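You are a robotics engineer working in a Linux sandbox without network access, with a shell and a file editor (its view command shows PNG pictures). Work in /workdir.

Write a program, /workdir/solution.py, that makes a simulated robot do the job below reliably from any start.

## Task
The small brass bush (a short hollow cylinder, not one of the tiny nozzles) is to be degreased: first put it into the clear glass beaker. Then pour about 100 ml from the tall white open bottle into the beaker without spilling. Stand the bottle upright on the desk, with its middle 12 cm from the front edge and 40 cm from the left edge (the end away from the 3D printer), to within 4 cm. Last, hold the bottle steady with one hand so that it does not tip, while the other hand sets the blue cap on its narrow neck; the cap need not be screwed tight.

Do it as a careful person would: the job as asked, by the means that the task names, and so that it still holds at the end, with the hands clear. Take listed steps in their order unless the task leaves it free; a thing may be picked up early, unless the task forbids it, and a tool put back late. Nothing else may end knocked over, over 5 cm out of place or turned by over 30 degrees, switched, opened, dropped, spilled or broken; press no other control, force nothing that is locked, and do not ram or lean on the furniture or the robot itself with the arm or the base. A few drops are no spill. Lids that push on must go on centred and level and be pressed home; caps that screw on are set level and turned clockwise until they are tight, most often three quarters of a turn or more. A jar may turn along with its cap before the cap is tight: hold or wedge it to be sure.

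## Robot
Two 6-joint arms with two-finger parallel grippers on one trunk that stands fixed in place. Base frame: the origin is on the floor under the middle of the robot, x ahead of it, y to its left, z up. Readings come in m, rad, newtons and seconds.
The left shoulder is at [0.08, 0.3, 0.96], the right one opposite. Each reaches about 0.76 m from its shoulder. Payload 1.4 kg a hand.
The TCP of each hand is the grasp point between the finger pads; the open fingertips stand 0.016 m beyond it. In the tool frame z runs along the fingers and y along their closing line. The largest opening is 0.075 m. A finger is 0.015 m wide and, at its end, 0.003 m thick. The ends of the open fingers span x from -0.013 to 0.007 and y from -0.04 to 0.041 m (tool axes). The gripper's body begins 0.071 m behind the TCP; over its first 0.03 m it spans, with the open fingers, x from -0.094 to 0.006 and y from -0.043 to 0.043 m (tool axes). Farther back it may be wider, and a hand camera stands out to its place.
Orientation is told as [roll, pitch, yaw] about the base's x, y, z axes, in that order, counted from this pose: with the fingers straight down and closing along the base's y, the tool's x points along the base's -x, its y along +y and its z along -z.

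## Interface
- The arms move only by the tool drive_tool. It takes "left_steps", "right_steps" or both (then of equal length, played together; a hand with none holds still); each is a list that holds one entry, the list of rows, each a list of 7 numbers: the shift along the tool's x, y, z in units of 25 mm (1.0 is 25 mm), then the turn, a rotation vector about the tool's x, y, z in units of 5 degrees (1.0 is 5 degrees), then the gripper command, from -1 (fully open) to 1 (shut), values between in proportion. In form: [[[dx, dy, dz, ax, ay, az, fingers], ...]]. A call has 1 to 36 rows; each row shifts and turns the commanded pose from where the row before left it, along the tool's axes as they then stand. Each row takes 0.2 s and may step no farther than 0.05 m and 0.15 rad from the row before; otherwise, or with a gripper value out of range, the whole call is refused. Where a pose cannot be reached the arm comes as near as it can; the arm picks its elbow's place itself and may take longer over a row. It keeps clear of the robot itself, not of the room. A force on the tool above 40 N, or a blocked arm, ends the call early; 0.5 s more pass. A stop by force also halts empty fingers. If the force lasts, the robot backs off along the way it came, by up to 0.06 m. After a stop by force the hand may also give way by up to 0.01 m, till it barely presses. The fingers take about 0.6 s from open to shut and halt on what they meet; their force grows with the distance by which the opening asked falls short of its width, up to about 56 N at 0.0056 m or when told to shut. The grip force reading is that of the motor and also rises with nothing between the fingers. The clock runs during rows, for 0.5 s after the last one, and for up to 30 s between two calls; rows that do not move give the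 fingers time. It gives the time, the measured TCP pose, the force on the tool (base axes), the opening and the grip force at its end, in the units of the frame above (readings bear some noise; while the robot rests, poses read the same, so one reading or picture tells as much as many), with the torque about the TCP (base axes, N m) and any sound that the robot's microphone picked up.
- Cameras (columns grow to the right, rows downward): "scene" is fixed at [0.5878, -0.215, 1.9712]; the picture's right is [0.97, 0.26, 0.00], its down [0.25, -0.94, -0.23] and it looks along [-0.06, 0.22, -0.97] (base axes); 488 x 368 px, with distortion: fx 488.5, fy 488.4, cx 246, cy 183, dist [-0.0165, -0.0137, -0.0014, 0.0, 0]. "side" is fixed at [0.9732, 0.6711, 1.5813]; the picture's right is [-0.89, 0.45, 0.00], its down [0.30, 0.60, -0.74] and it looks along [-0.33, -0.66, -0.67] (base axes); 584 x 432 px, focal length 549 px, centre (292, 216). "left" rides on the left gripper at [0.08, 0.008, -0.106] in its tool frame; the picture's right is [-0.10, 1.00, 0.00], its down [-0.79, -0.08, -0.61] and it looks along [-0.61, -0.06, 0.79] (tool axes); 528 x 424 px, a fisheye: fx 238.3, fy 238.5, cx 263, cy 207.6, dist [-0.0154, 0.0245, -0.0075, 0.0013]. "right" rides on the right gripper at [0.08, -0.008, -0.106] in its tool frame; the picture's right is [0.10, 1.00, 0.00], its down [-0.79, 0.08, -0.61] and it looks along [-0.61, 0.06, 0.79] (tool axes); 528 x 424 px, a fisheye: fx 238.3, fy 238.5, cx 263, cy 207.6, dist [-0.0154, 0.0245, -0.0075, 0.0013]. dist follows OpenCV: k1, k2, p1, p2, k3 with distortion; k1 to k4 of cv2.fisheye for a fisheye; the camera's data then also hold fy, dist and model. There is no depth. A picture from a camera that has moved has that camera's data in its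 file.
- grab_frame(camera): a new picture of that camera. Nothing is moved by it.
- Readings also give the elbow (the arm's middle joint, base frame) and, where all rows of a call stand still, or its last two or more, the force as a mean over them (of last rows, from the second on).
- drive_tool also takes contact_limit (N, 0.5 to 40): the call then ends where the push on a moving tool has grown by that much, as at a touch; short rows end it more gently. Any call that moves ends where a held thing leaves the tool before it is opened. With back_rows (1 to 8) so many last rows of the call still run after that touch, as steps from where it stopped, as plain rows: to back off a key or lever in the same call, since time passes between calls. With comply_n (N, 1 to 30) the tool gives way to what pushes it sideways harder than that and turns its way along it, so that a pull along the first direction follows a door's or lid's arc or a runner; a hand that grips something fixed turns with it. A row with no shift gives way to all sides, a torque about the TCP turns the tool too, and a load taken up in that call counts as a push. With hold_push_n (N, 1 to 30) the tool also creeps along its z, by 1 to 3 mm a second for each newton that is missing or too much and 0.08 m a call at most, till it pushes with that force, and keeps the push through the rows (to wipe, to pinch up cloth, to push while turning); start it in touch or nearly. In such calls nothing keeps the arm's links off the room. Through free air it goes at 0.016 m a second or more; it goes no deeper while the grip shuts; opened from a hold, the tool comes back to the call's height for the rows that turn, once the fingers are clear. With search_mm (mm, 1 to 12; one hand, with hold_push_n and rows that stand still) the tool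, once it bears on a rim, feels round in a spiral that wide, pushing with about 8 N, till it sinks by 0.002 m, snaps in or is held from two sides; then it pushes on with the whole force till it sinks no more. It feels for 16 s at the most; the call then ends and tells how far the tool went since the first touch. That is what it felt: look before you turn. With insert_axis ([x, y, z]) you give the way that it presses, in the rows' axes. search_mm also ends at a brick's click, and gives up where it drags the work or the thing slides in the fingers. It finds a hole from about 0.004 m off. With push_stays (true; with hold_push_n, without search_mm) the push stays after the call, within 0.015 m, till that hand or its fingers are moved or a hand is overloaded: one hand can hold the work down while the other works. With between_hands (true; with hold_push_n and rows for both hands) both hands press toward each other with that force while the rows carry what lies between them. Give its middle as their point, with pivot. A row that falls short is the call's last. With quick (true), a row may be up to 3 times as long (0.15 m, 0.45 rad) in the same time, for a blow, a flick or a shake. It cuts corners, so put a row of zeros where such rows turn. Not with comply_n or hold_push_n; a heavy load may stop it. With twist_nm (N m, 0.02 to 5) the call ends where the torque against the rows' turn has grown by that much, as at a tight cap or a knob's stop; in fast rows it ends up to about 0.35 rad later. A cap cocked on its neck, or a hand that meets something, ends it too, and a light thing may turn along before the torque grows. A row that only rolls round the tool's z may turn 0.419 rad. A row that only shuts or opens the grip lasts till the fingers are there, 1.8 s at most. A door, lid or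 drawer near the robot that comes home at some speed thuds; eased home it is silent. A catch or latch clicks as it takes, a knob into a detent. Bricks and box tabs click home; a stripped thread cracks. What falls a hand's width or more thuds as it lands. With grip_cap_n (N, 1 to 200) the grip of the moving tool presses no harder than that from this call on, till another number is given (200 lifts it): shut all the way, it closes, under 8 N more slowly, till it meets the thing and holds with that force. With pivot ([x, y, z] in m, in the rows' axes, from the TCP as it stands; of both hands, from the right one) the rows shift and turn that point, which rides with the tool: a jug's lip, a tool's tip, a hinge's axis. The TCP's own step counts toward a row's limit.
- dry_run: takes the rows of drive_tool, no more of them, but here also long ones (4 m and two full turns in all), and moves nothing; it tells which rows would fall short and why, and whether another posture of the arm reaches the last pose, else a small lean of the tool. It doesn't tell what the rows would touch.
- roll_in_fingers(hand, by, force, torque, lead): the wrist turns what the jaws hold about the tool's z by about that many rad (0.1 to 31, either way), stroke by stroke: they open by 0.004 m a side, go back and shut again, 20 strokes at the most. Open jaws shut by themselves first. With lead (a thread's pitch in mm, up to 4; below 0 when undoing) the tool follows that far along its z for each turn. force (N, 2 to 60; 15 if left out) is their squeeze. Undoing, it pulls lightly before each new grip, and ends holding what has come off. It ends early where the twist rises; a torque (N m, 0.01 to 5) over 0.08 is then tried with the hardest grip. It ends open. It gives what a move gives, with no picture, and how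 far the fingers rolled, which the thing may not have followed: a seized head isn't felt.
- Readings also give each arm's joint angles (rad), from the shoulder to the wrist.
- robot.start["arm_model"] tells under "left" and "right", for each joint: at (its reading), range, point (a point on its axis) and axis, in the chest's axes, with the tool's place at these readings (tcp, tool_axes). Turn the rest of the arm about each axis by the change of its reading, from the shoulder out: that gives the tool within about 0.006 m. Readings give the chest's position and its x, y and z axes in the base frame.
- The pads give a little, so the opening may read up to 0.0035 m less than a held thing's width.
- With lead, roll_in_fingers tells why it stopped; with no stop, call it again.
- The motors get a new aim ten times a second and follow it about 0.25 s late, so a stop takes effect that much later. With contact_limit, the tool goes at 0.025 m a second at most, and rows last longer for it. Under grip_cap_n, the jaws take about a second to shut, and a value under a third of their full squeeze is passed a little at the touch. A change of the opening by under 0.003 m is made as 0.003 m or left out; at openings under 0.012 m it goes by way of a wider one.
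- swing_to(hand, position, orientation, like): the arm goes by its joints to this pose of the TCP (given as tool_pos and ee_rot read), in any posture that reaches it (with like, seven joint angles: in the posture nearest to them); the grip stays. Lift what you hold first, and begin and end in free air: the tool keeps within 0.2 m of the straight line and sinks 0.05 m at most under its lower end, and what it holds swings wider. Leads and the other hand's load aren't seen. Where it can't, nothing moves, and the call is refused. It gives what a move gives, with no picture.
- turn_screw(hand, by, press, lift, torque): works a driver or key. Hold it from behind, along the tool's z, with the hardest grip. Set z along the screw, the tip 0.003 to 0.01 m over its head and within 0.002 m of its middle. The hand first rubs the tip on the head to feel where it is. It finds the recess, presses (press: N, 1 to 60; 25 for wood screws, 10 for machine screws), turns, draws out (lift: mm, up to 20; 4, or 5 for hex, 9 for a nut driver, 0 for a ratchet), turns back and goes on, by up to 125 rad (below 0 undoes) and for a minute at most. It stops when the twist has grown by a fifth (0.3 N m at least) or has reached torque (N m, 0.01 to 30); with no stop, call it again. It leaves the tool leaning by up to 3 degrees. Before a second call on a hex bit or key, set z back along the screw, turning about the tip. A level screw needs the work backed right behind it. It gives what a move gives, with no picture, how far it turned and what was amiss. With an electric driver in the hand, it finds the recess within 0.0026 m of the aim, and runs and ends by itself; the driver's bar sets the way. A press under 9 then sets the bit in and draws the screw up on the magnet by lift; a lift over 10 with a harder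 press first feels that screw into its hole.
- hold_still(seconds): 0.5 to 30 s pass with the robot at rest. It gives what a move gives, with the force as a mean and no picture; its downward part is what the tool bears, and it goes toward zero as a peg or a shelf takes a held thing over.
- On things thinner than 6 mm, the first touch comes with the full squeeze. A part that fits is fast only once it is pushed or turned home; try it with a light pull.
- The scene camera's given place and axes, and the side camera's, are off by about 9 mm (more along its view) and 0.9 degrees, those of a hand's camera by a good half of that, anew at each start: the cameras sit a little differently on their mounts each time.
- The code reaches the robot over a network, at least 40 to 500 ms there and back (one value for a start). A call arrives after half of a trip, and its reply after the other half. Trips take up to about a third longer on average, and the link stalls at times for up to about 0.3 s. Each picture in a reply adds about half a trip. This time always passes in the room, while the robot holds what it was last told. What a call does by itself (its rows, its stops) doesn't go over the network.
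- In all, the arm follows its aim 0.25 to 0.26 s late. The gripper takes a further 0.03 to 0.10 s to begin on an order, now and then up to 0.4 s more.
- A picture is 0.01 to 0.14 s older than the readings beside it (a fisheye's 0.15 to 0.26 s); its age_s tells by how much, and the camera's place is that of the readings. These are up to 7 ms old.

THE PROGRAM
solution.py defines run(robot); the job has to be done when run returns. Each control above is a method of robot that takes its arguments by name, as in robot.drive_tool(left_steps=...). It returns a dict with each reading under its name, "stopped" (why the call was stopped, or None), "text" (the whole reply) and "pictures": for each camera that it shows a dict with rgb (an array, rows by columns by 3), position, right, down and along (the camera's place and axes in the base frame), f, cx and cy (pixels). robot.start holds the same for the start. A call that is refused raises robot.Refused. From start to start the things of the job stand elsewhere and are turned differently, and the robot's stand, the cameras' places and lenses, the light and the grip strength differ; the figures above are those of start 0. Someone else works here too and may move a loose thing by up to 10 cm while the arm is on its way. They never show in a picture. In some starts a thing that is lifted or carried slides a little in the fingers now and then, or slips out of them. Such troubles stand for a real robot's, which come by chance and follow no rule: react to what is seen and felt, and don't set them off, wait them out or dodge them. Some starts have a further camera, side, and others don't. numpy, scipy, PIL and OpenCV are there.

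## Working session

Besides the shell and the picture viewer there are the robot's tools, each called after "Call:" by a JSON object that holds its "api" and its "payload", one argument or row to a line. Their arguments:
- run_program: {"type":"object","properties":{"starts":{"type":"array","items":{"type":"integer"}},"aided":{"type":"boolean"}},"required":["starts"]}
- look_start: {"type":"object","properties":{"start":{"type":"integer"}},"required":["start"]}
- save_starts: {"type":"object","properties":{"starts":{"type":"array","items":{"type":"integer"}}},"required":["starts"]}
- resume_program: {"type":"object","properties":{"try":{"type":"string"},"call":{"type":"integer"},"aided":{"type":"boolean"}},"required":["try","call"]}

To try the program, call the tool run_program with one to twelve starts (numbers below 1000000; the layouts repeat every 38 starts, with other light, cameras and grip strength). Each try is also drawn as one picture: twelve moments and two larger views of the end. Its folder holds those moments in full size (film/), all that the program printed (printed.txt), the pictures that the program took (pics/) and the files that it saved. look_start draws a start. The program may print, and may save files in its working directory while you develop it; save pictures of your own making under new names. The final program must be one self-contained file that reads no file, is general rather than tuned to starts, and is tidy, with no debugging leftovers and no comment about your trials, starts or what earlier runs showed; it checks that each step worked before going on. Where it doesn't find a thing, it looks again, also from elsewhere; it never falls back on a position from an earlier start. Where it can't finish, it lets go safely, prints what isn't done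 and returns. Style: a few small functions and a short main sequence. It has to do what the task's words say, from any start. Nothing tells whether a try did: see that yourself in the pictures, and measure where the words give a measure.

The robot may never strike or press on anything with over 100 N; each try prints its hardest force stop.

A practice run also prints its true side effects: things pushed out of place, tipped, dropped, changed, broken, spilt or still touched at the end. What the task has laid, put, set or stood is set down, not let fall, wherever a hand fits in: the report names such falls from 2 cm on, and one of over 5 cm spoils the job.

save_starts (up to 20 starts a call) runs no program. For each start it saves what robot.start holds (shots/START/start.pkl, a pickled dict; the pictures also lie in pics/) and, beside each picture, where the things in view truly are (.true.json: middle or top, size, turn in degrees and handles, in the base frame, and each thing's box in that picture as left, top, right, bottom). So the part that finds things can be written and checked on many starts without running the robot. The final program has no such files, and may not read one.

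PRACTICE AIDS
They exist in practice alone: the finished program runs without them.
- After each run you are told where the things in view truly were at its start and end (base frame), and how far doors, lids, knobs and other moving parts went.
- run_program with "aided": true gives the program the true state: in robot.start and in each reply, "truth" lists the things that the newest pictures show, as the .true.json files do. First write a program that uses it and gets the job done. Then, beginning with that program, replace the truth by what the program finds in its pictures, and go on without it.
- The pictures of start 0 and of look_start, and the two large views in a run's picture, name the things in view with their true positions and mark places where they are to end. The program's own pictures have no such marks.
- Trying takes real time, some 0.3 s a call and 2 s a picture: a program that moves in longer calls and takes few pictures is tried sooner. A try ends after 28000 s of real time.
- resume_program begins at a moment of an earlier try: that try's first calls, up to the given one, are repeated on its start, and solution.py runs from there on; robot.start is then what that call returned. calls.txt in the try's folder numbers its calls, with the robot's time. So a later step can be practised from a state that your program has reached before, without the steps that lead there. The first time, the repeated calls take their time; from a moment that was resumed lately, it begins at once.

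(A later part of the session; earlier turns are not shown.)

```bash
cd /workdir && wc -l dev/src/* && cat dev/mk.sh && cat dev/src/10_geom.py dev/src/20_see.py
```

```text
  111 dev/src/10_geom.py
  315 dev/src/20_see.py
  118 dev/src/25_arm.py
  120 dev/src/28_plan.py
  193 dev/src/30_scene.py
  127 dev/src/40_steps.py
  200 dev/src/50_bottle.py
   73 dev/src/60_cap.py
 1257 total
#!/bin/sh
cd /workdir; cat dev/src/*.py ${1:+dev/$1.py} dev/rec.py > solution.py; python3 -m py_compile solution.py
"""Degrease the brass bush: bush into the beaker, pour 100 ml, stand the bottle, set its cap on.

The hand cameras do all the finding. The same pictures calibrate the arms, whose readings are
some degrees off: the room's straight edges give a camera's bearing, the things give its place.
Poses are 4 x 4 matrices in the base frame; most helpers also take stacks of them.
"""
from dataclasses import dataclass

import cv2
import numpy as np
from numpy import radians
from numpy.linalg import inv, norm
from scipy.optimize import least_squares
from scipy.spatial import cKDTree
from scipy.spatial.transform import Rotation

X, Y, Z = np.eye(3)
DESK_HEIGHT = 0.75
DESK_DEPTH = 0.60


class Trouble(Exception):
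    """A step cannot be finished."""


# ---------------------------------------------------------------- poses

def shift(offset):
    offset = np.asarray(offset, float)
    pose = np.tile(np.eye(4), offset.shape[:-1] + (1, 1))
    pose[..., :3, 3] = offset
    return pose


def turn(axis, angle=1.0):
    vector = np.asarray(axis, float) * np.asarray(angle, float)[..., None]
    pose = shift(0 * vector)
    pose[..., :3, :3] = Rotation.from_rotvec(vector.reshape(-1, 3)).as_matrix().reshape(vector.shape + (3,))
    return pose


def place(pose):
    return pose[..., :3, 3]


def rotation_vector(pose):
    return Rotation.from_matrix(pose[..., :3, :3].reshape(-1, 3, 3)).as_rotvec().reshape(place(pose).shape)


def carry(pose, points):
    return points @ pose[..., :3, :3].swapaxes(-1, -2) + place(pose)[..., None, :]


def unit(vectors):
    return vectors / (norm(vectors, axis=-1, keepdims=True) + 1e-12)


def pointing(yaw, tilt):
    """The hand's bearing with a level closing line and the fingers tilted forward from straight down."""
    return turn(Z, yaw) @ turn(Y, np.pi - np.asarray(tilt))


def line(start, end, step=0.02):
    """Poses along the straight way from start (left out) to end."""
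    way, twist = place(end) - place(start), rotation_vector(inv(start) @ end)
    count = int(max(norm(way), 0.25 * norm(twist)) / step) + 1
    share = np.arange(1, count + 1) / count
    return shift(share[:, None] * way) @ start @ turn(twist, share)


def grid(*axes):
    """All combinations of the given values, as one flat array for each axis."""
    return [a.ravel() for a in np.meshgrid(*axes, indexing='ij')]


# ---------------------------------------------------------------- kinematics

LINKS = np.array([0.264, 0.2522, 0.0739])
ELBOW_KINK = 0.2402
WRIST_TO_TCP = np.array([0.044, 0.0, 0.1666])
JOINT_LOW = np.array([-1.9, -1.5, ELBOW_KINK + 0.15, -1.5, -1.5, -2.0])
JOINT_HIGH = np.array([1.9, 2.0, 3.0, 1.5, 1.5, 2.0])


def skeleton(base, joints):
    """Shoulder, elbow, forearm's end and wrist, and the tool's pose."""
    azimuth, pitches = joints[..., 0], np.cumsum(joints[..., 1:4], -1)
    slopes = pitches - [0, ELBOW_KINK, 0]
    outward = np.stack([np.cos(azimuth), np.sin(azimuth), 0 * azimuth], -1)[..., None, :]
    links = (LINKS * np.sin(slopes))[..., None] * outward + (LINKS * np.cos(slopes))[..., None] * Z
    bones = base + np.cumsum(np.concatenate([0.02 * outward, links], -2), -2)
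    tool = (shift(bones[..., 3, :]) @ turn(Z, azimuth) @ turn(Y, pitches[..., 2])
            @ turn(X, joints[..., 4]) @ turn(Z, joints[..., 5]) @ shift(WRIST_TO_TCP))
    return bones, tool


def solve_joints(base, tool, least_bend=0.0):
    """Joint angles for a tool pose, or for the nearest one where it is too far."""
    wrist = place(tool @ shift(-WRIST_TO_TCP)) - base
    azimuth = np.arctan2(wrist[..., 1], wrist[..., 0])
    m = turn(Z, -azimuth) @ tool
    pitch = np.arctan2(m[..., 0, 2], m[..., 2, 2]) % (2 * np.pi)
    out = np.hypot(wrist[..., 0], wrist[..., 1]) - 0.02 - LINKS[2] * np.sin(pitch)
    up = wrist[..., 2] - LINKS[2] * np.cos(pitch)
    a, b = LINKS[:2]
    bend = np.arccos(np.clip((out ** 2 + up ** 2 - a * a - b * b) / (2 * a * b), -1, np.cos(least_bend)))
    shoulder = np.arctan2(out, up) - np.arctan2(b * np.sin(bend), a + b * np.cos(bend))
    elbow = bend + ELBOW_KINK
    return np.stack([azimuth, shoulder, elbow, pitch - shoulder - elbow,
                     -np.arcsin(np.clip(m[..., 1, 2], -1, 1)), np.arctan2(m[..., 1, 0], m[..., 1, 1])], -1)


# ---------------------------------------------------------------- shapes

@dataclass(eq=False)
class Thing:
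    """A solid of revolution. Its own frame has the origin under its middle and z up its axis."""
    name: str
    profile: tuple        # (radius, height) from the foot to the top
    tint: tuple           # the mix of log red, green and blue in which it outshines the desk
    contrast: float       # by about how much at the least

    @property
    def radius(self):
        return self.profile[0][0]

    @property
    def height(self):
        return self.profile[-1][1]


GREY = (1 / 3, 1 / 3, 1 / 3)
BUSH = Thing('brass bush', ((0.008, 0), (0.008, 0.016)), (1, 0, -1), 0.6)
BEAKER = Thing('beaker', ((0.035, 0), (0.035, 0.095)), GREY, 0.15)
BOTTLE = Thing('bottle', ((0.033, 0), (0.033, 0.110), (0.0135, 0.137), (0.0135, 0.155)), GREY, 0.8)
CAP = Thing('cap', ((0.017, 0), (0.017, 0.016)), (-1, 0, 1), 0.6)


def outline(thing, eye, detail=6):
    """Points round a thing's silhouette as seen from eye, both in its own frame."""
    radius, height = np.array(thing.profile, float).T
    away, above = norm(eye[..., :2], axis=-1, keepdims=True), eye[..., 2:]
    flare = np.diff(radius) / np.diff(height)
    grazing = np.arccos(np.clip((radius[1:] + flare * (above - height[1:])) / away, -1, 1))
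    grazing = np.concatenate([np.pi * (above < 0), grazing, np.pi * (above > height[-1])], -1)
    knots = 2 * len(radius)
    blend = np.maximum(0, 1 - abs(np.arange((knots - 1) * detail + 1)[:, None] / detail - np.arange(knots)))
    blend = np.concatenate([blend, blend[-2::-1]])
    angle = np.repeat(grazing, 2, -1)[..., 1:-1] @ blend.T
    angle[..., len(blend) // 2 + 1:] *= -1
    angle += np.arctan2(eye[..., 1:2], eye[..., :1])
    radius, height = blend @ np.repeat(radius, 2), blend @ np.repeat(height, 2)
    return np.stack([radius * np.cos(angle), radius * np.sin(angle), height + 0 * angle], -1)


# Cross-sections along the tool's z: (z, least x, most x, thickness). A finger's start at its pad.
FINGER = ((0.016, -0.011, 0.006, 0.003), (0.0, -0.022, 0.006, 0.009), (-0.02, -0.04, 0.006, 0.019),
          (-0.03, -0.06, 0.006, 0.025), (-0.042, -0.097, 0.006, 0.031), (-0.06, -0.097, 0.006, 0.031))
PALM = ((-0.06, -0.097, 0.008, 0.045), (-0.085, -0.097, 0.008, 0.045))
MOTOR = ((-0.085, -0.074, -0.014, 0.03), (-0.17, -0.074, -0.014, 0.03))
FINGERTIP = np.array([0.006, 0.0015, 0.016])


def hand_parts(opening):
    """The corners of each cross-section of the two fingers, the palm and the motor."""
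    def sections(rows, inner, sign):
        return np.array([[(x, sign * y, z) for x, y in ((back, inner(t)), (front, inner(t)), (front, outer), (back, outer))]
                         for z, back, front, t in rows for outer in [max(inner(t), 0) + t]])
    return ([sections(FINGER, lambda t: opening / 2, sign) for sign in (1, -1)]
            + [sections(rows, lambda t: -t, 1) for rows in (PALM, MOTOR)])


# ---------------------------------------------------------------- pictures

class View:
    """A picture from a hand's camera, with the joint readings that go with it."""

    def __init__(self, arm, picture, opening):
        self.arm, self.opening = arm, opening
        self.joints = solve_joints(arm.base, camera_pose(picture) @ inv(arm.mount))
        self.focal = np.array([picture['f'], picture['fy']])
        self.centre = np.array([picture['cx'], picture['cy']])
        angle = np.linspace(0, 1.3, 300)
        self.lens = angle, angle * np.polyval([*picture['dist'][::-1], 1], angle ** 2)
        self.rgb = cv2.GaussianBlur(picture['rgb'].astype(np.float32), (0, 0), 0.6)
        self.logs = np.log(self.rgb + 6)
        self.free = self.unhidden()
        self.lines = self.straight_edges()

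    @property
    def camera(self):
        return arm_model(self.arm.base, self.joints, self.arm.errors)[1] @ mount_model(self.arm.mount, self.arm.errors)

    def pixels(self, points):
        """Where points of the camera's frame show."""
        off_axis = np.hypot(points[..., 0], points[..., 1]) + 1e-9
        bent = np.interp(np.arctan2(off_axis, points[..., 2]), *self.lens)
        return points[..., :2] * (bent / off_axis)[..., None] * self.focal + self.centre

    def rays(self, pixels):
        flat = (pixels - self.centre) / self.focal
        angle = np.interp(norm(flat, axis=-1, keepdims=True), *self.lens[::-1])
        return np.concatenate([unit(flat) * np.sin(angle), np.cos(angle)], -1)

    def project(self, points):
        return self.pixels(carry(inv(self.camera), points))

    def unhidden(self):
        """1 where the picture shows the room, 0 on the own hand and outside the lens."""
        free = np.zeros(self.rgb.shape[:2], np.float32)
        cv2.circle(free, self.centre.astype(int).tolist(), int(1.08 * self.focal[0]), 1, -1)
        to_camera = inv(mount_model(self.arm.mount, self.arm.errors))
        for part in hand_parts(self.opening):
            for pair in zip(part, part[1:]):
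                corners = np.concatenate(pair)
                points = (corners[:, None] + corners).reshape(-1, 3) / 2
                cv2.fillConvexPoly(free, cv2.convexHull(self.pixels(carry(to_camera, points)).astype(np.int32)), 0)
        return cv2.erode(free, np.ones((9, 9)), borderValue=0)

    def straight_edges(self):
        """For each straight edge: the normal of its plane, the ray to its middle, its angular error."""
        grey = (16 * np.sqrt(self.rgb.mean(-1))).clip(0, 255).astype(np.uint8)
        ends = cv2.createLineSegmentDetector(cv2.LSD_REFINE_STD, 1.0, 0.6, 1.0).detect(grey)[0]
        ends = np.zeros((0, 2, 2)) if ends is None else ends.reshape(-1, 2, 2)
        length = norm(ends[:, 0] - ends[:, 1], axis=-1)
        keep = (length > 14) & (sample(self.free, ends).min(-1) > 0.5)
        rays = self.rays(ends[keep])
        return unit(np.cross(rays[:, 0], rays[:, 1])), unit(rays.sum(1)), 0.005 + 0.35 / length[keep]


def camera_pose(picture):
    axes = np.array([picture['right'], picture['down'], picture['along']]).T
    return shift(picture['position']) @ turn(Rotation.from_matrix(axes).as_rotvec())


def sample(image, pixels):
    flat = np.float32(pixels).reshape(-1, 2)
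    sheet = np.resize(flat, (len(flat) // 1024 + 1, 1024, 2))
    values = cv2.remap(image, sheet, None, cv2.INTER_LINEAR).reshape(-1, *image.shape[2:])
    return values[:len(flat)].reshape(pixels.shape[:-1] + image.shape[2:])


def pieces(pixels):
    """Middles, outward normals and lengths of the pieces of an outline in the picture."""
    step = np.diff(pixels, axis=-2)
    return pixels[..., 1:, :] - step / 2, unit(step[..., ::-1] * [-1, 1]), norm(step, axis=-1)


def silhouette(view, thing, pose, detail):
    to_camera = inv(view.camera) @ pose
    points = outline(thing, place(inv(to_camera)), detail)
    return points, *pieces(view.pixels(carry(to_camera, points)))


def match(views, thing, poses, width):
    """How well the thing stands out at each pose, from -1 to 1; hidden outline counts for nothing."""
    total, seen = 0, 0
    for view in views:
        _, middle, normal, length = silhouette(view, thing, poses, 4)
        weight = sample(view.free, middle) * length / length.sum(-1, keepdims=True)
        shade = cv2.GaussianBlur(view.logs @ np.float32(thing.tint), (0, 0), width / 3)
        step = sample(shade, middle - width * normal) - sample(shade, middle + width * normal)
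        total = total + (weight * np.interp(step / thing.contrast, (-1, 1, 4, 8), (-1, 1, 1, 0))).sum(-1)
        seen = seen + weight.sum(-1)
    return total / np.maximum(seen, 0.7 * np.sqrt(len(views)))


def search(views, thing, low, high, width=2.0, taken=()):
    """The best place on the desk between two corners and off the taken (spot, radius) pairs, and its match."""
    for step in (0.005, 0.0015):
        x, y = grid(*[np.arange(a, b + step, step) for a, b in zip(low, high)])
        feet = np.stack([x, y, np.full_like(x, DESK_HEIGHT)], -1)
        scores = np.concatenate([match(views, thing, shift(part), width)
                                 for part in np.array_split(feet, len(feet) // 4000 + 1)])
        for spot, radius in taken:
            scores[norm(feet - spot, axis=-1) < radius + thing.radius - 0.005] = -1
        best = feet[scores.argmax()]
        low, high = best[:2] - 0.006, best[:2] + 0.006
    return best, scores.max()


def trace(view, thing, pose, span):
    """Looks across the expected outline for the real one.

    Gives outline points in the thing's frame, the planes through the lens that they
    are seen in, and the share of the outline that each stands for.
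    """
    points, middle, normal, length = silhouette(view, thing, pose, 10)
    across = np.arange(-span - 1, span + 1.01, 0.25)
    comb = middle[:, None] + across[:, None] * normal[:, None]
    colour, shade = sample(view.rgb, comb), sample(view.logs, comb) @ thing.tint
    rise = (shade[:, :-8] - shade[:, 8:]) / thing.contrast
    strength = norm(colour[:, :-8] - colour[:, 8:], axis=-1) * np.clip(rise, 0, 1)
    peak = (strength * np.exp(-0.5 * (across[4:-4] / span) ** 2)).argmax(1)
    rows = np.arange(len(peak))
    near = np.maximum(strength - 0.7 * strength[rows, peak, None], 0) * (abs(np.arange(strength.shape[1]) - peak[:, None]) < 6)
    edge = middle + (near @ across[4:-4] / (near.sum(1) + 1e-9))[:, None] * normal
    good = (rise[rows, peak] > 0.3) & (sample(view.free, edge) > 0.5) & (length > 0.05)
    planes = unit(np.cross(view.rays(edge), view.rays(edge + normal[:, ::-1] * [-1, 1])))
    return ((points[1:] + points[:-1]) / 2)[good], planes[good], (length / length.sum())[good]


def soften(errors, scale=1.0):
    """Residuals whose squares grow only slowly for outliers."""
    return np.sign(errors) * scale * np.sqrt(np.log1p((errors / scale) ** 2))


def off_plane(points, planes):
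    """How far points of the camera's frame lie from their planes, in about pixels."""
    return 240 * (unit(points) * planes).sum(-1)


def measure(views, thing, pose, slack, lean=1e-4, spans=(5, 3, 2)):
    """Fits a thing's pose to its outlines. Gives the pose, the traces and the share of outline that fits."""
    middle = shift(Z * thing.height / 2)
    lenses = [inv(view.camera) for view in views]
    prior = np.r_[np.broadcast_to(slack, 3), lean, lean, 0.25]       # the last is the blur's share in the size, in pixels

    def moved(change):
        return shift(change[:3]) @ pose @ middle @ turn([*change[3:5], 0]) @ inv(middle)

    def misses(change):
        return np.concatenate([off_plane(carry(lens @ moved(change), points), planes)
                               for lens, (points, planes, _) in zip(lenses, traces)]) + change[5]

    change = np.zeros(6)
    for span in spans:
        traces = [trace(view, thing, moved(change), span) for view in views]
        shares = np.concatenate([share for _, _, share in traces])
        change = least_squares(lambda c: np.r_[soften(misses(c), span / 4) * 10 * np.sqrt(shares), c / prior],
                               change, x_scale=prior, method='lm').x
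    return moved(change), traces, shares[abs(misses(change)) < 1].sum() / len(views)


def fingertips(view):
    """The fingertips that stand out against a light wall, as (point of the tool, ray) pairs."""
    found = []
    to_camera = inv(mount_model(view.arm.mount, view.arm.errors))
    for sign in (1, -1) if view.opening > 0.03 else (0,):
        tip = (FINGERTIP + Y * view.opening / 2) * [1, sign, 1]
        pixel, root = view.pixels(carry(to_camera, np.array([tip, tip + [0, sign * 0.004, -0.02]])))
        outward = unit(pixel - root)
        along, across = np.mgrid[-30:22:0.25, -24:24:0.25]
        window = pixel + along[..., None] * outward + across[..., None] * outward[::-1] * [-1, 1]
        grey = sample(view.rgb.mean(-1), window)
        dark, light = np.percentile(grey[:40], 5), np.median(grey[-60:])
        _, labels, stats, _ = cv2.connectedComponentsWithStats(np.uint8(grey < (dark + light) / 2))
        if light < 1.6 * dark or len(stats) < 2:
            continue
        finger = labels == 1 + stats[1:, cv2.CC_STAT_AREA].argmax()
        end = finger & (along > along[finger].max() - 3)
        if along[end].max() < 20 and np.ptp(across[end]) < 10:
            found.append((tip, view.rays(window[end].mean(0) + outward)))
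    return found


# ---------------------------------------------------------------- calibration

# An arm's errors: six joint offsets, the sag of three joints, the camera's turn and shift
# on its mount, the shoulder's shift.
USUAL_ERRORS = np.r_[radians([1.5, 3, 4, 4, 2.5, 4, 0.7, 1, 1, 0.5, 0.5, 0.5]), 0.003, 0.003, 0.007, 0.006, 0.006, 0.005]
LEVERS = np.array([[1, 0, 0], [0.7, 1, 0], [0.3, 0.4, 1]])


def joint_errors(joints, errors):
    sag = np.sin(np.cumsum(joints[..., 1:4], -1) - [0, ELBOW_KINK, 0]) @ LEVERS * errors[..., 6:9]
    return errors[..., :6] + sag @ np.eye(6)[1:4]


def mount_model(mount, errors):
    return mount @ shift(errors[..., 12:15]) @ turn(errors[..., 9:12])


def arm_model(base, joints, errors):
    return skeleton(base + errors[..., None, 15:], joints + joint_errors(joints, errors))


def stack(groups, widths):
    """Joins the groups' arrays column by column, with a first column that tells each row's group."""
    columns = [np.concatenate([np.zeros((0, w)), *[np.reshape(g[i], (-1, w)) for g in groups]])
               for i, w in enumerate(widths)]
    return np.repeat(np.arange(len(groups)), [len(g[0]) for g in groups]).astype(int), *columns


def calibrate(arms, views, sightings, scales=(1,)):
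    """Fits the arms' errors and the things' places to all that was seen.

    A sighting is (view, spot, trace); a spot is the foot of a thing, which is updated in place.
    """
    spots = list({id(spot): spot for _, spot, _ in sightings}.values())
    arm_of = [arms.index(view.arm) for view in views]
    bases = np.array([view.arm.base for view in views])[:, None]
    joints, mounts = np.array([view.joints for view in views]), np.array([view.arm.mount for view in views])
    line_view, normals, middles, spread = stack([view.lines for view in views], (3, 3, 1))
    which, points, planes, shares = stack([seen for _, _, seen in sightings], (3, 3, 1))
    edge_view = np.array([views.index(view) for view, _, _ in sightings], int)[which]
    edge_spot = np.array([[id(s) for s in spots].index(id(spot)) for _, spot, _ in sightings], int)[which]
    tip_arm, tips, tip_rays = stack([([t for t, _ in arm.tips], [r for _, r in arm.tips]) for arm in arms], (3, 3))
    start = np.concatenate([arm.errors for arm in arms] + [spot[:2] for spot in spots])
    count = len(arms) * len(USUAL_ERRORS)
    as_read = place(skeleton(bases, joints)[1])

    def residuals(values, scale):
        errors, feet = values[:count].reshape(len(arms), -1), values[count:].reshape(-1, 2)
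        tools = arm_model(bases, joints, errors[arm_of])[1]
        cameras = tools @ mount_model(mounts, errors[arm_of])
        axes = cameras[line_view, :3, :3]
        askew = np.einsum('nij,nj->ni', axes, normals) / np.sqrt(1.05 - np.einsum('nij,nj->ni', axes, middles) ** 2)
        askew = np.take_along_axis(askew, abs(askew).argmin(1)[:, None], 1) / spread
        in_room = points + np.c_[feet, np.full(len(feet), DESK_HEIGHT)][edge_spot]
        missed = off_plane(carry(inv(cameras)[edge_view], in_room[:, None])[:, 0], planes)
        lenses = inv(mount_model(np.array([arm.mount for arm in arms]), errors))
        return np.r_[0.5 * scale * np.tanh(askew[:, 0] / scale),
                     soften(missed, scale ** 2) * 5 * np.sqrt(shares[:, 0]),
                     soften(800 * (unit(carry(lenses[tip_arm], tips[:, None])[:, 0]) - tip_rays), 3 * scale).ravel(),
                     (place(tools) - as_read).ravel() / (0.008 * np.sqrt(len(views))),
                     (errors / USUAL_ERRORS).ravel(), (values - start)[count:] / 0.1]

    values = start
    for scale in scales:
        values = least_squares(residuals, values, args=(1.5 * scale,), x_scale=0.01, method='lm', ftol=1e-4).x
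    for arm, errors in zip(arms, values[:count].reshape(len(arms), -1)):
        arm.errors = errors
    for spot, foot in zip(spots, values[count:].reshape(-1, 2)):
        spot[:2] = foot
```

```bash
cd /workdir && cat dev/src/25_arm.py dev/src/28_plan.py
```

```text
# ---------------------------------------------------------------- arms

FULL_OPENING = 0.075


@dataclass
class Hand:
    """How wide a hand is open, what it holds, and that thing's pose in the tool's frame."""
    opening: float = FULL_OPENING
    load: Thing = None
    hold: np.ndarray = None


class Arm:
    """One arm. Joint angles are as read; poses are true ones, by the calibration so far."""

    def __init__(self, robot, name):
        self.robot, self.name = robot, name
        self.side = 1 if name == 'left' else -1
        self.base = np.array([0.06, 0.3 * self.side, 0.96])
        self.errors, self.tips = np.zeros(len(USUAL_ERRORS)), []
        self.note(robot.start)
        self.mount = inv(skeleton(self.base, self.joints)[1]) @ camera_pose(robot.start['pictures'][name])
        self.aim, self.grip = self.joints, -1.0
        self.load, self.hold = None, None       # the held thing and its pose in the tool's frame

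    def note(self, reply):
        bearing = Rotation.from_euler('xyz', reply[f'{self.name}_ee_rot']).as_rotvec()
        self.joints = solve_joints(self.base, shift(reply[f'{self.name}_tool_pos']) @ turn(bearing) @ turn(Y, np.pi))
        self.opening, self.time = reply[f'{self.name}_grip_width'], reply['time']

    @property
    def pose(self):
        return arm_model(self.base, self.joints, self.errors)[1]

    @property
    def hand(self):
        return Hand(self.opening, self.load, self.hold)

    def azimuth(self, spot):
        return np.arctan2(spot[1] - self.base[1], spot[0] - self.base[0])

    def joints_for(self, poses):
        joints = solve_joints(self.base + self.errors[15:], poses)
        return joints - joint_errors(joints, self.errors)

    def room(self, poses):
        """About how far each pose is within reach."""
        joints = self.joints_for(poses)
        stretch = np.cos((solve_joints(self.base + self.errors[15:], poses)[..., 2] - ELBOW_KINK) / 2)
        slack = np.delete(np.minimum(joints - JOINT_LOW, JOINT_HIGH - joints), 2, -1).min(-1)
        return np.where(stretch < 0.998, np.minimum(0.1 * slack, 0.003 + 0.998 - stretch), -1)

    def paced(self, way, speed):
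        """One set of joint angles for each row along a way, which starts and ends gently."""
        way = np.concatenate([np.linspace(a, b, 8) for a, b in zip(way, way[1:])])
        tools, steps = skeleton(self.base, way)[1], abs(np.diff(way, axis=0))
        moves = inv(tools[:-1]) @ tools[1:]
        effort = np.max([steps.max(1) / 0.1, steps[:, 2] / (0.15 * np.maximum(way[1:, 2] - ELBOW_KINK, 0.2)),
                         norm(place(moves), axis=1) / 0.035, norm(rotation_vector(moves), axis=1) / 0.12], 0)
        effort = np.r_[0, np.cumsum(effort / speed + 1e-9)]
        index = np.arange(int(effort[-1]) + 1)
        if len(index) > 2:
            index = np.arange(len(index) + 2)
        pace = np.minimum(np.minimum(index + 1, len(index) - index), 3)
        return np.stack([np.interp(np.cumsum(pace) / pace.sum() * effort[-1], effort, q) for q in way.T], -1)

    def drive(self, aims, **options):
        """Commands these joint angles, one set a row. Tells whether all rows ran."""
        for first in range(0, len(aims), 36):
            tools = skeleton(self.base, np.vstack([self.aim, aims[first:first + 36]]))[1]
            moves = inv(tools[:-1]) @ tools[1:]
            rows = np.c_[place(moves) / 0.025, rotation_vector(moves) / radians(5), np.full(len(moves), self.grip)]
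            reply = self.robot.drive_tool(**{f'{self.name}_steps': [rows.tolist()]}, **options)
            self.note(reply)
            self.aim = aims[first:first + 36][-1]
            if reply['stopped'] or norm(place(tools[-1] - skeleton(self.base, self.joints)[1])) > 0.045:
                self.aim = self.joints
                return False
        return True

    def follow(self, way, speed=1.0, **options):
        """Goes through these joint angles. The command leads them by what the soft joints have trailed."""
        commanded, reached = skeleton(self.base, np.array([self.aim, self.joints]))[1]
        lead = shift(place(commanded - reached).clip(-0.022, 0.022))
        twist = turn(rotation_vector(inv(reached) @ commanded).clip(-0.05, 0.05))
        aims = solve_joints(self.base, lead @ skeleton(self.base, np.reshape(way, (-1, 6)))[1] @ twist, least_bend=0.14)
        return self.drive(self.paced(np.vstack([self.aim, aims]), speed), **options)

    def settle(self, pose, within=0.002, tries=5):
        """Corrects the command until the hand is at the pose."""
        for _ in range(tries):
            if norm(place(self.pose - pose)) < within and norm(rotation_vector(inv(pose) @ self.pose)) < 10 * within:
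                break
            self.follow(self.joints_for(pose))

    def glide(self, pose, stride=1.0, speed=0.5):
        """Goes straight to the pose, aiming anew after each stride. Tells whether nothing stopped it."""
        return all(self.follow(self.joints_for(line(self.pose, goal)), speed) for goal in line(self.pose, pose, stride))

    def rest(self, rows=1, **options):
        return self.drive(np.tile(self.aim, (rows, 1)), **options)

    def open(self, width=FULL_OPENING):
        self.grip = max(1 - 2 * width / FULL_OPENING, -1.0)
        self.load = None
        self.rest(2)

    def squeeze(self, force):
        self.grip = 1.0
        self.rest(5, grip_cap_n=force)

    def look(self, rows=1):
        if rows:
            self.rest(rows)
        return View(self, self.robot.grab_frame(camera=self.name)['pictures'][self.name], self.opening)


# ---------------------------------------------------------------- clearance

def box(low, high):
    """A block: its middle, its half sizes, and a radius that is added round its plan."""
    return [*np.add(low, high) / 2, *np.subtract(high, low) / 2, 0]


def post(x, y, radius, height, foot=0.0):
    return [x, y, foot + height / 2, 0, 0, height / 2, radius]


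TRUNK = box((-0.4, -0.45, 0), (0.17, 0.45, 0.94))
# The workplace, from the desk's front left corner.
FURNISHINGS = np.array([
    box((0.05, 0.09, -0.7), (0.7, 1, 0.17)),         # next desk
    box((0.68, -2, -0.7), (1, 1, 2)),                # wall
    box((0.47, -2, 0.41), (1, 1, 2)),                # bins on the wall
    box((0, -2, 0), (0.7, -0.76, 0.7)),              # printer
    box((0.2, -0.72, 0), (0.32, -0.61, 0.25)),       # test tower and spray bottle
    post(0.412, -0.553, 0.085, 0.075),               # bowl
    post(0.268, -0.452, 0.045, 0.015)])              # nozzle packet


def block_distance(points, block):
    x, y, up = np.moveaxis(abs(points - np.float32(block[:3])) - np.float32(block[3:6]), -1, 0)
    flat = np.hypot(x.clip(0), y.clip(0)) + np.maximum(x, y).clip(None, 0) - np.float32(block[6])
    return np.hypot(flat.clip(0), up.clip(0)) + np.maximum(flat, up).clip(None, 0)


def between(a, b, spacing):
    """Evenly spread blends of two arrays of points, ends included."""
    return np.linspace(a, b, int(norm(a - b, axis=-1).max() / spacing) + 2)


def hand_points(opening, spacing=0.035):
    """Points on the hand, in the tool's frame."""
    points = []
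    for part in hand_parts(opening):
        for a, b in zip(part, part[1:]):
            sheet = between(a, b, spacing)
            sheet = between(sheet[..., [0, 3], :], sheet[..., [1, 2], :], 0.025)
            points.append(between(sheet[..., 0, :], sheet[..., 1, :], 0.032).reshape(-1, 3))
    return np.unique(np.concatenate(points).round(5), axis=0)


def thing_points(thing):
    rings = np.concatenate([between(np.array(a), np.array(b), 0.03)[:-1] for a, b in zip(thing.profile, thing.profile[1:])]
                           + [[thing.profile[-1]]])
    return carry(turn(Z, np.arange(8) * np.pi / 4), rings[:, :1] * X + rings[:, 1:] * Z).reshape(-1, 3)


def arm_balls(arm, joints, hand):
    """Balls that cover the arm from its elbow on, and its load: middles, radii, and which may touch the desk."""
    bones, tool = arm_model(arm.base, joints, arm.errors)
    unturned = arm_model(arm.base, joints * [1, 1, 1, 1, 0, 0], arm.errors)[1]
    links = np.concatenate([np.linspace(bones[..., 1, :], bones[..., 2, :], 6, axis=-2), bones[..., 3:, :],
                            carry(unturned, np.array([[-0.105, 0, -0.175]]))], -2)
    camera = place(arm.mount) + np.outer([0.005, -0.025, -0.055], X) - 0.005 * Z
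    own = hand_points(hand.opening)
    held = np.zeros((0, 3)) if hand.load is None else carry(hand.hold, thing_points(hand.load))
    middles = np.concatenate([links, carry(tool, np.concatenate([camera, own, held]))], -2)
    counts = [links.shape[-2], len(camera), len(own), len(held)]
    low = np.r_[np.zeros(sum(counts[:2]), bool), own[:, 2] > -0.025, np.ones(len(held), bool)]
    return np.float32(middles), np.repeat([0.04, 0.013, 0, 0], counts), low


class Space:
    """What one arm has to keep clear of: the desk, some blocks and the other arm."""

    def __init__(self, arm, blocks, other):
        self.arm, self.blocks = arm, blocks
        middles, radii, _ = other
        self.trees = {radius: cKDTree(middles[..., radii == radius, :].reshape(-1, 3)) for radius in set(radii)}

    def gaps(self, joints, hand, landing=False):
        """The least gap at each set of joint angles. In landing, fingertips and load may near the desk."""
        middles, radii, low = arm_balls(self.arm, joints, hand)
        gaps = middles[..., 2] - DESK_HEIGHT + landing * (0.006 + 0.02 * low)
        for block in self.blocks:
            gaps = np.minimum(gaps, block_distance(middles, block))
        for radius, tree in self.trees.items():
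            gaps = np.minimum(gaps, tree.query(middles, distance_upper_bound=0.09 + radius)[0] - radius - 0.004)
        return (gaps - radii).min(-1)

    def margins(self, ways, hand):
        """For each row of poses, the least gap or spare reach; 0.025 and more count as plenty."""
        margins = np.minimum(self.arm.room(ways).min(-1), 0.025)
        for part in np.array_split(np.flatnonzero(margins > 0), len(ways) // 100 + 1):
            if len(part):
                gaps = self.gaps(self.arm.joints_for(ways[part]), hand, landing=True)
                margins[part] = np.minimum(margins[part], gaps.min(-1))
        return margins

    def route(self, goal, hand):
        """Joint angles of a short way to the goal with clearance, by two random via points; or None."""
        arm, chance = self.arm, np.random.default_rng(0)
        ends = np.array([arm.joints, arm.joints_for(goal)])
        end_poses = arm_model(arm.base, ends, arm.errors)[1]
        end_gaps = self.gaps(ends, hand)
        offsets, spread = np.zeros((1, 2, 5)), np.array([0.08, 0.08, 0.08, 0.3, 0.2])
        for attempt in range(7):
            vias = shift(offsets[..., :3] + place(end_poses)) @ turn(Z, offsets[..., 3]) @ shift(-place(end_poses)) @ end_poses
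            vias = solve_joints(arm.base, skeleton(arm.base, arm.joints_for(vias @ turn(Y, offsets[..., 4])))[1], least_bend=0.5)
            vias = vias.clip(JOINT_LOW, JOINT_HIGH)
            if not attempt:
                vias = ends[None]
            knots = np.stack(np.broadcast_arrays(ends[0], vias[:, 0], vias[:, 1], ends[1]), 1)
            ways = np.concatenate([np.linspace(knots[:, i], knots[:, i + 1], n, axis=1) for i, n in enumerate((8, 18, 8))], 1)
            track = place(arm_model(arm.base, ways, arm.errors)[1])
            wanted = (end_gaps + 0.4 * norm(track[:, :, None] - place(end_poses), axis=-1)).min(-1).clip(None, 0.03)
            lack = (wanted - self.gaps(ways, hand)).max(1).clip(0.002)
            length = (norm(np.diff(track, axis=1), axis=-1) + 0.1 * abs(np.diff(ways, axis=1)).max(-1)).sum(1)
            best = np.argmin(length + 40 * lack)
            if lack[best] < 0.004 and attempt != 1:
                break
            guess = offsets[best] if attempt else np.array([-0.02, 0, 0.06, 0, 0])
            offsets = np.r_[offsets[best, None], guess + spread * 0.8 ** attempt * chance.normal(size=(50, 2, 5))]
        return knots[best, 1:] if lack[best] < 0.02 else None
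```

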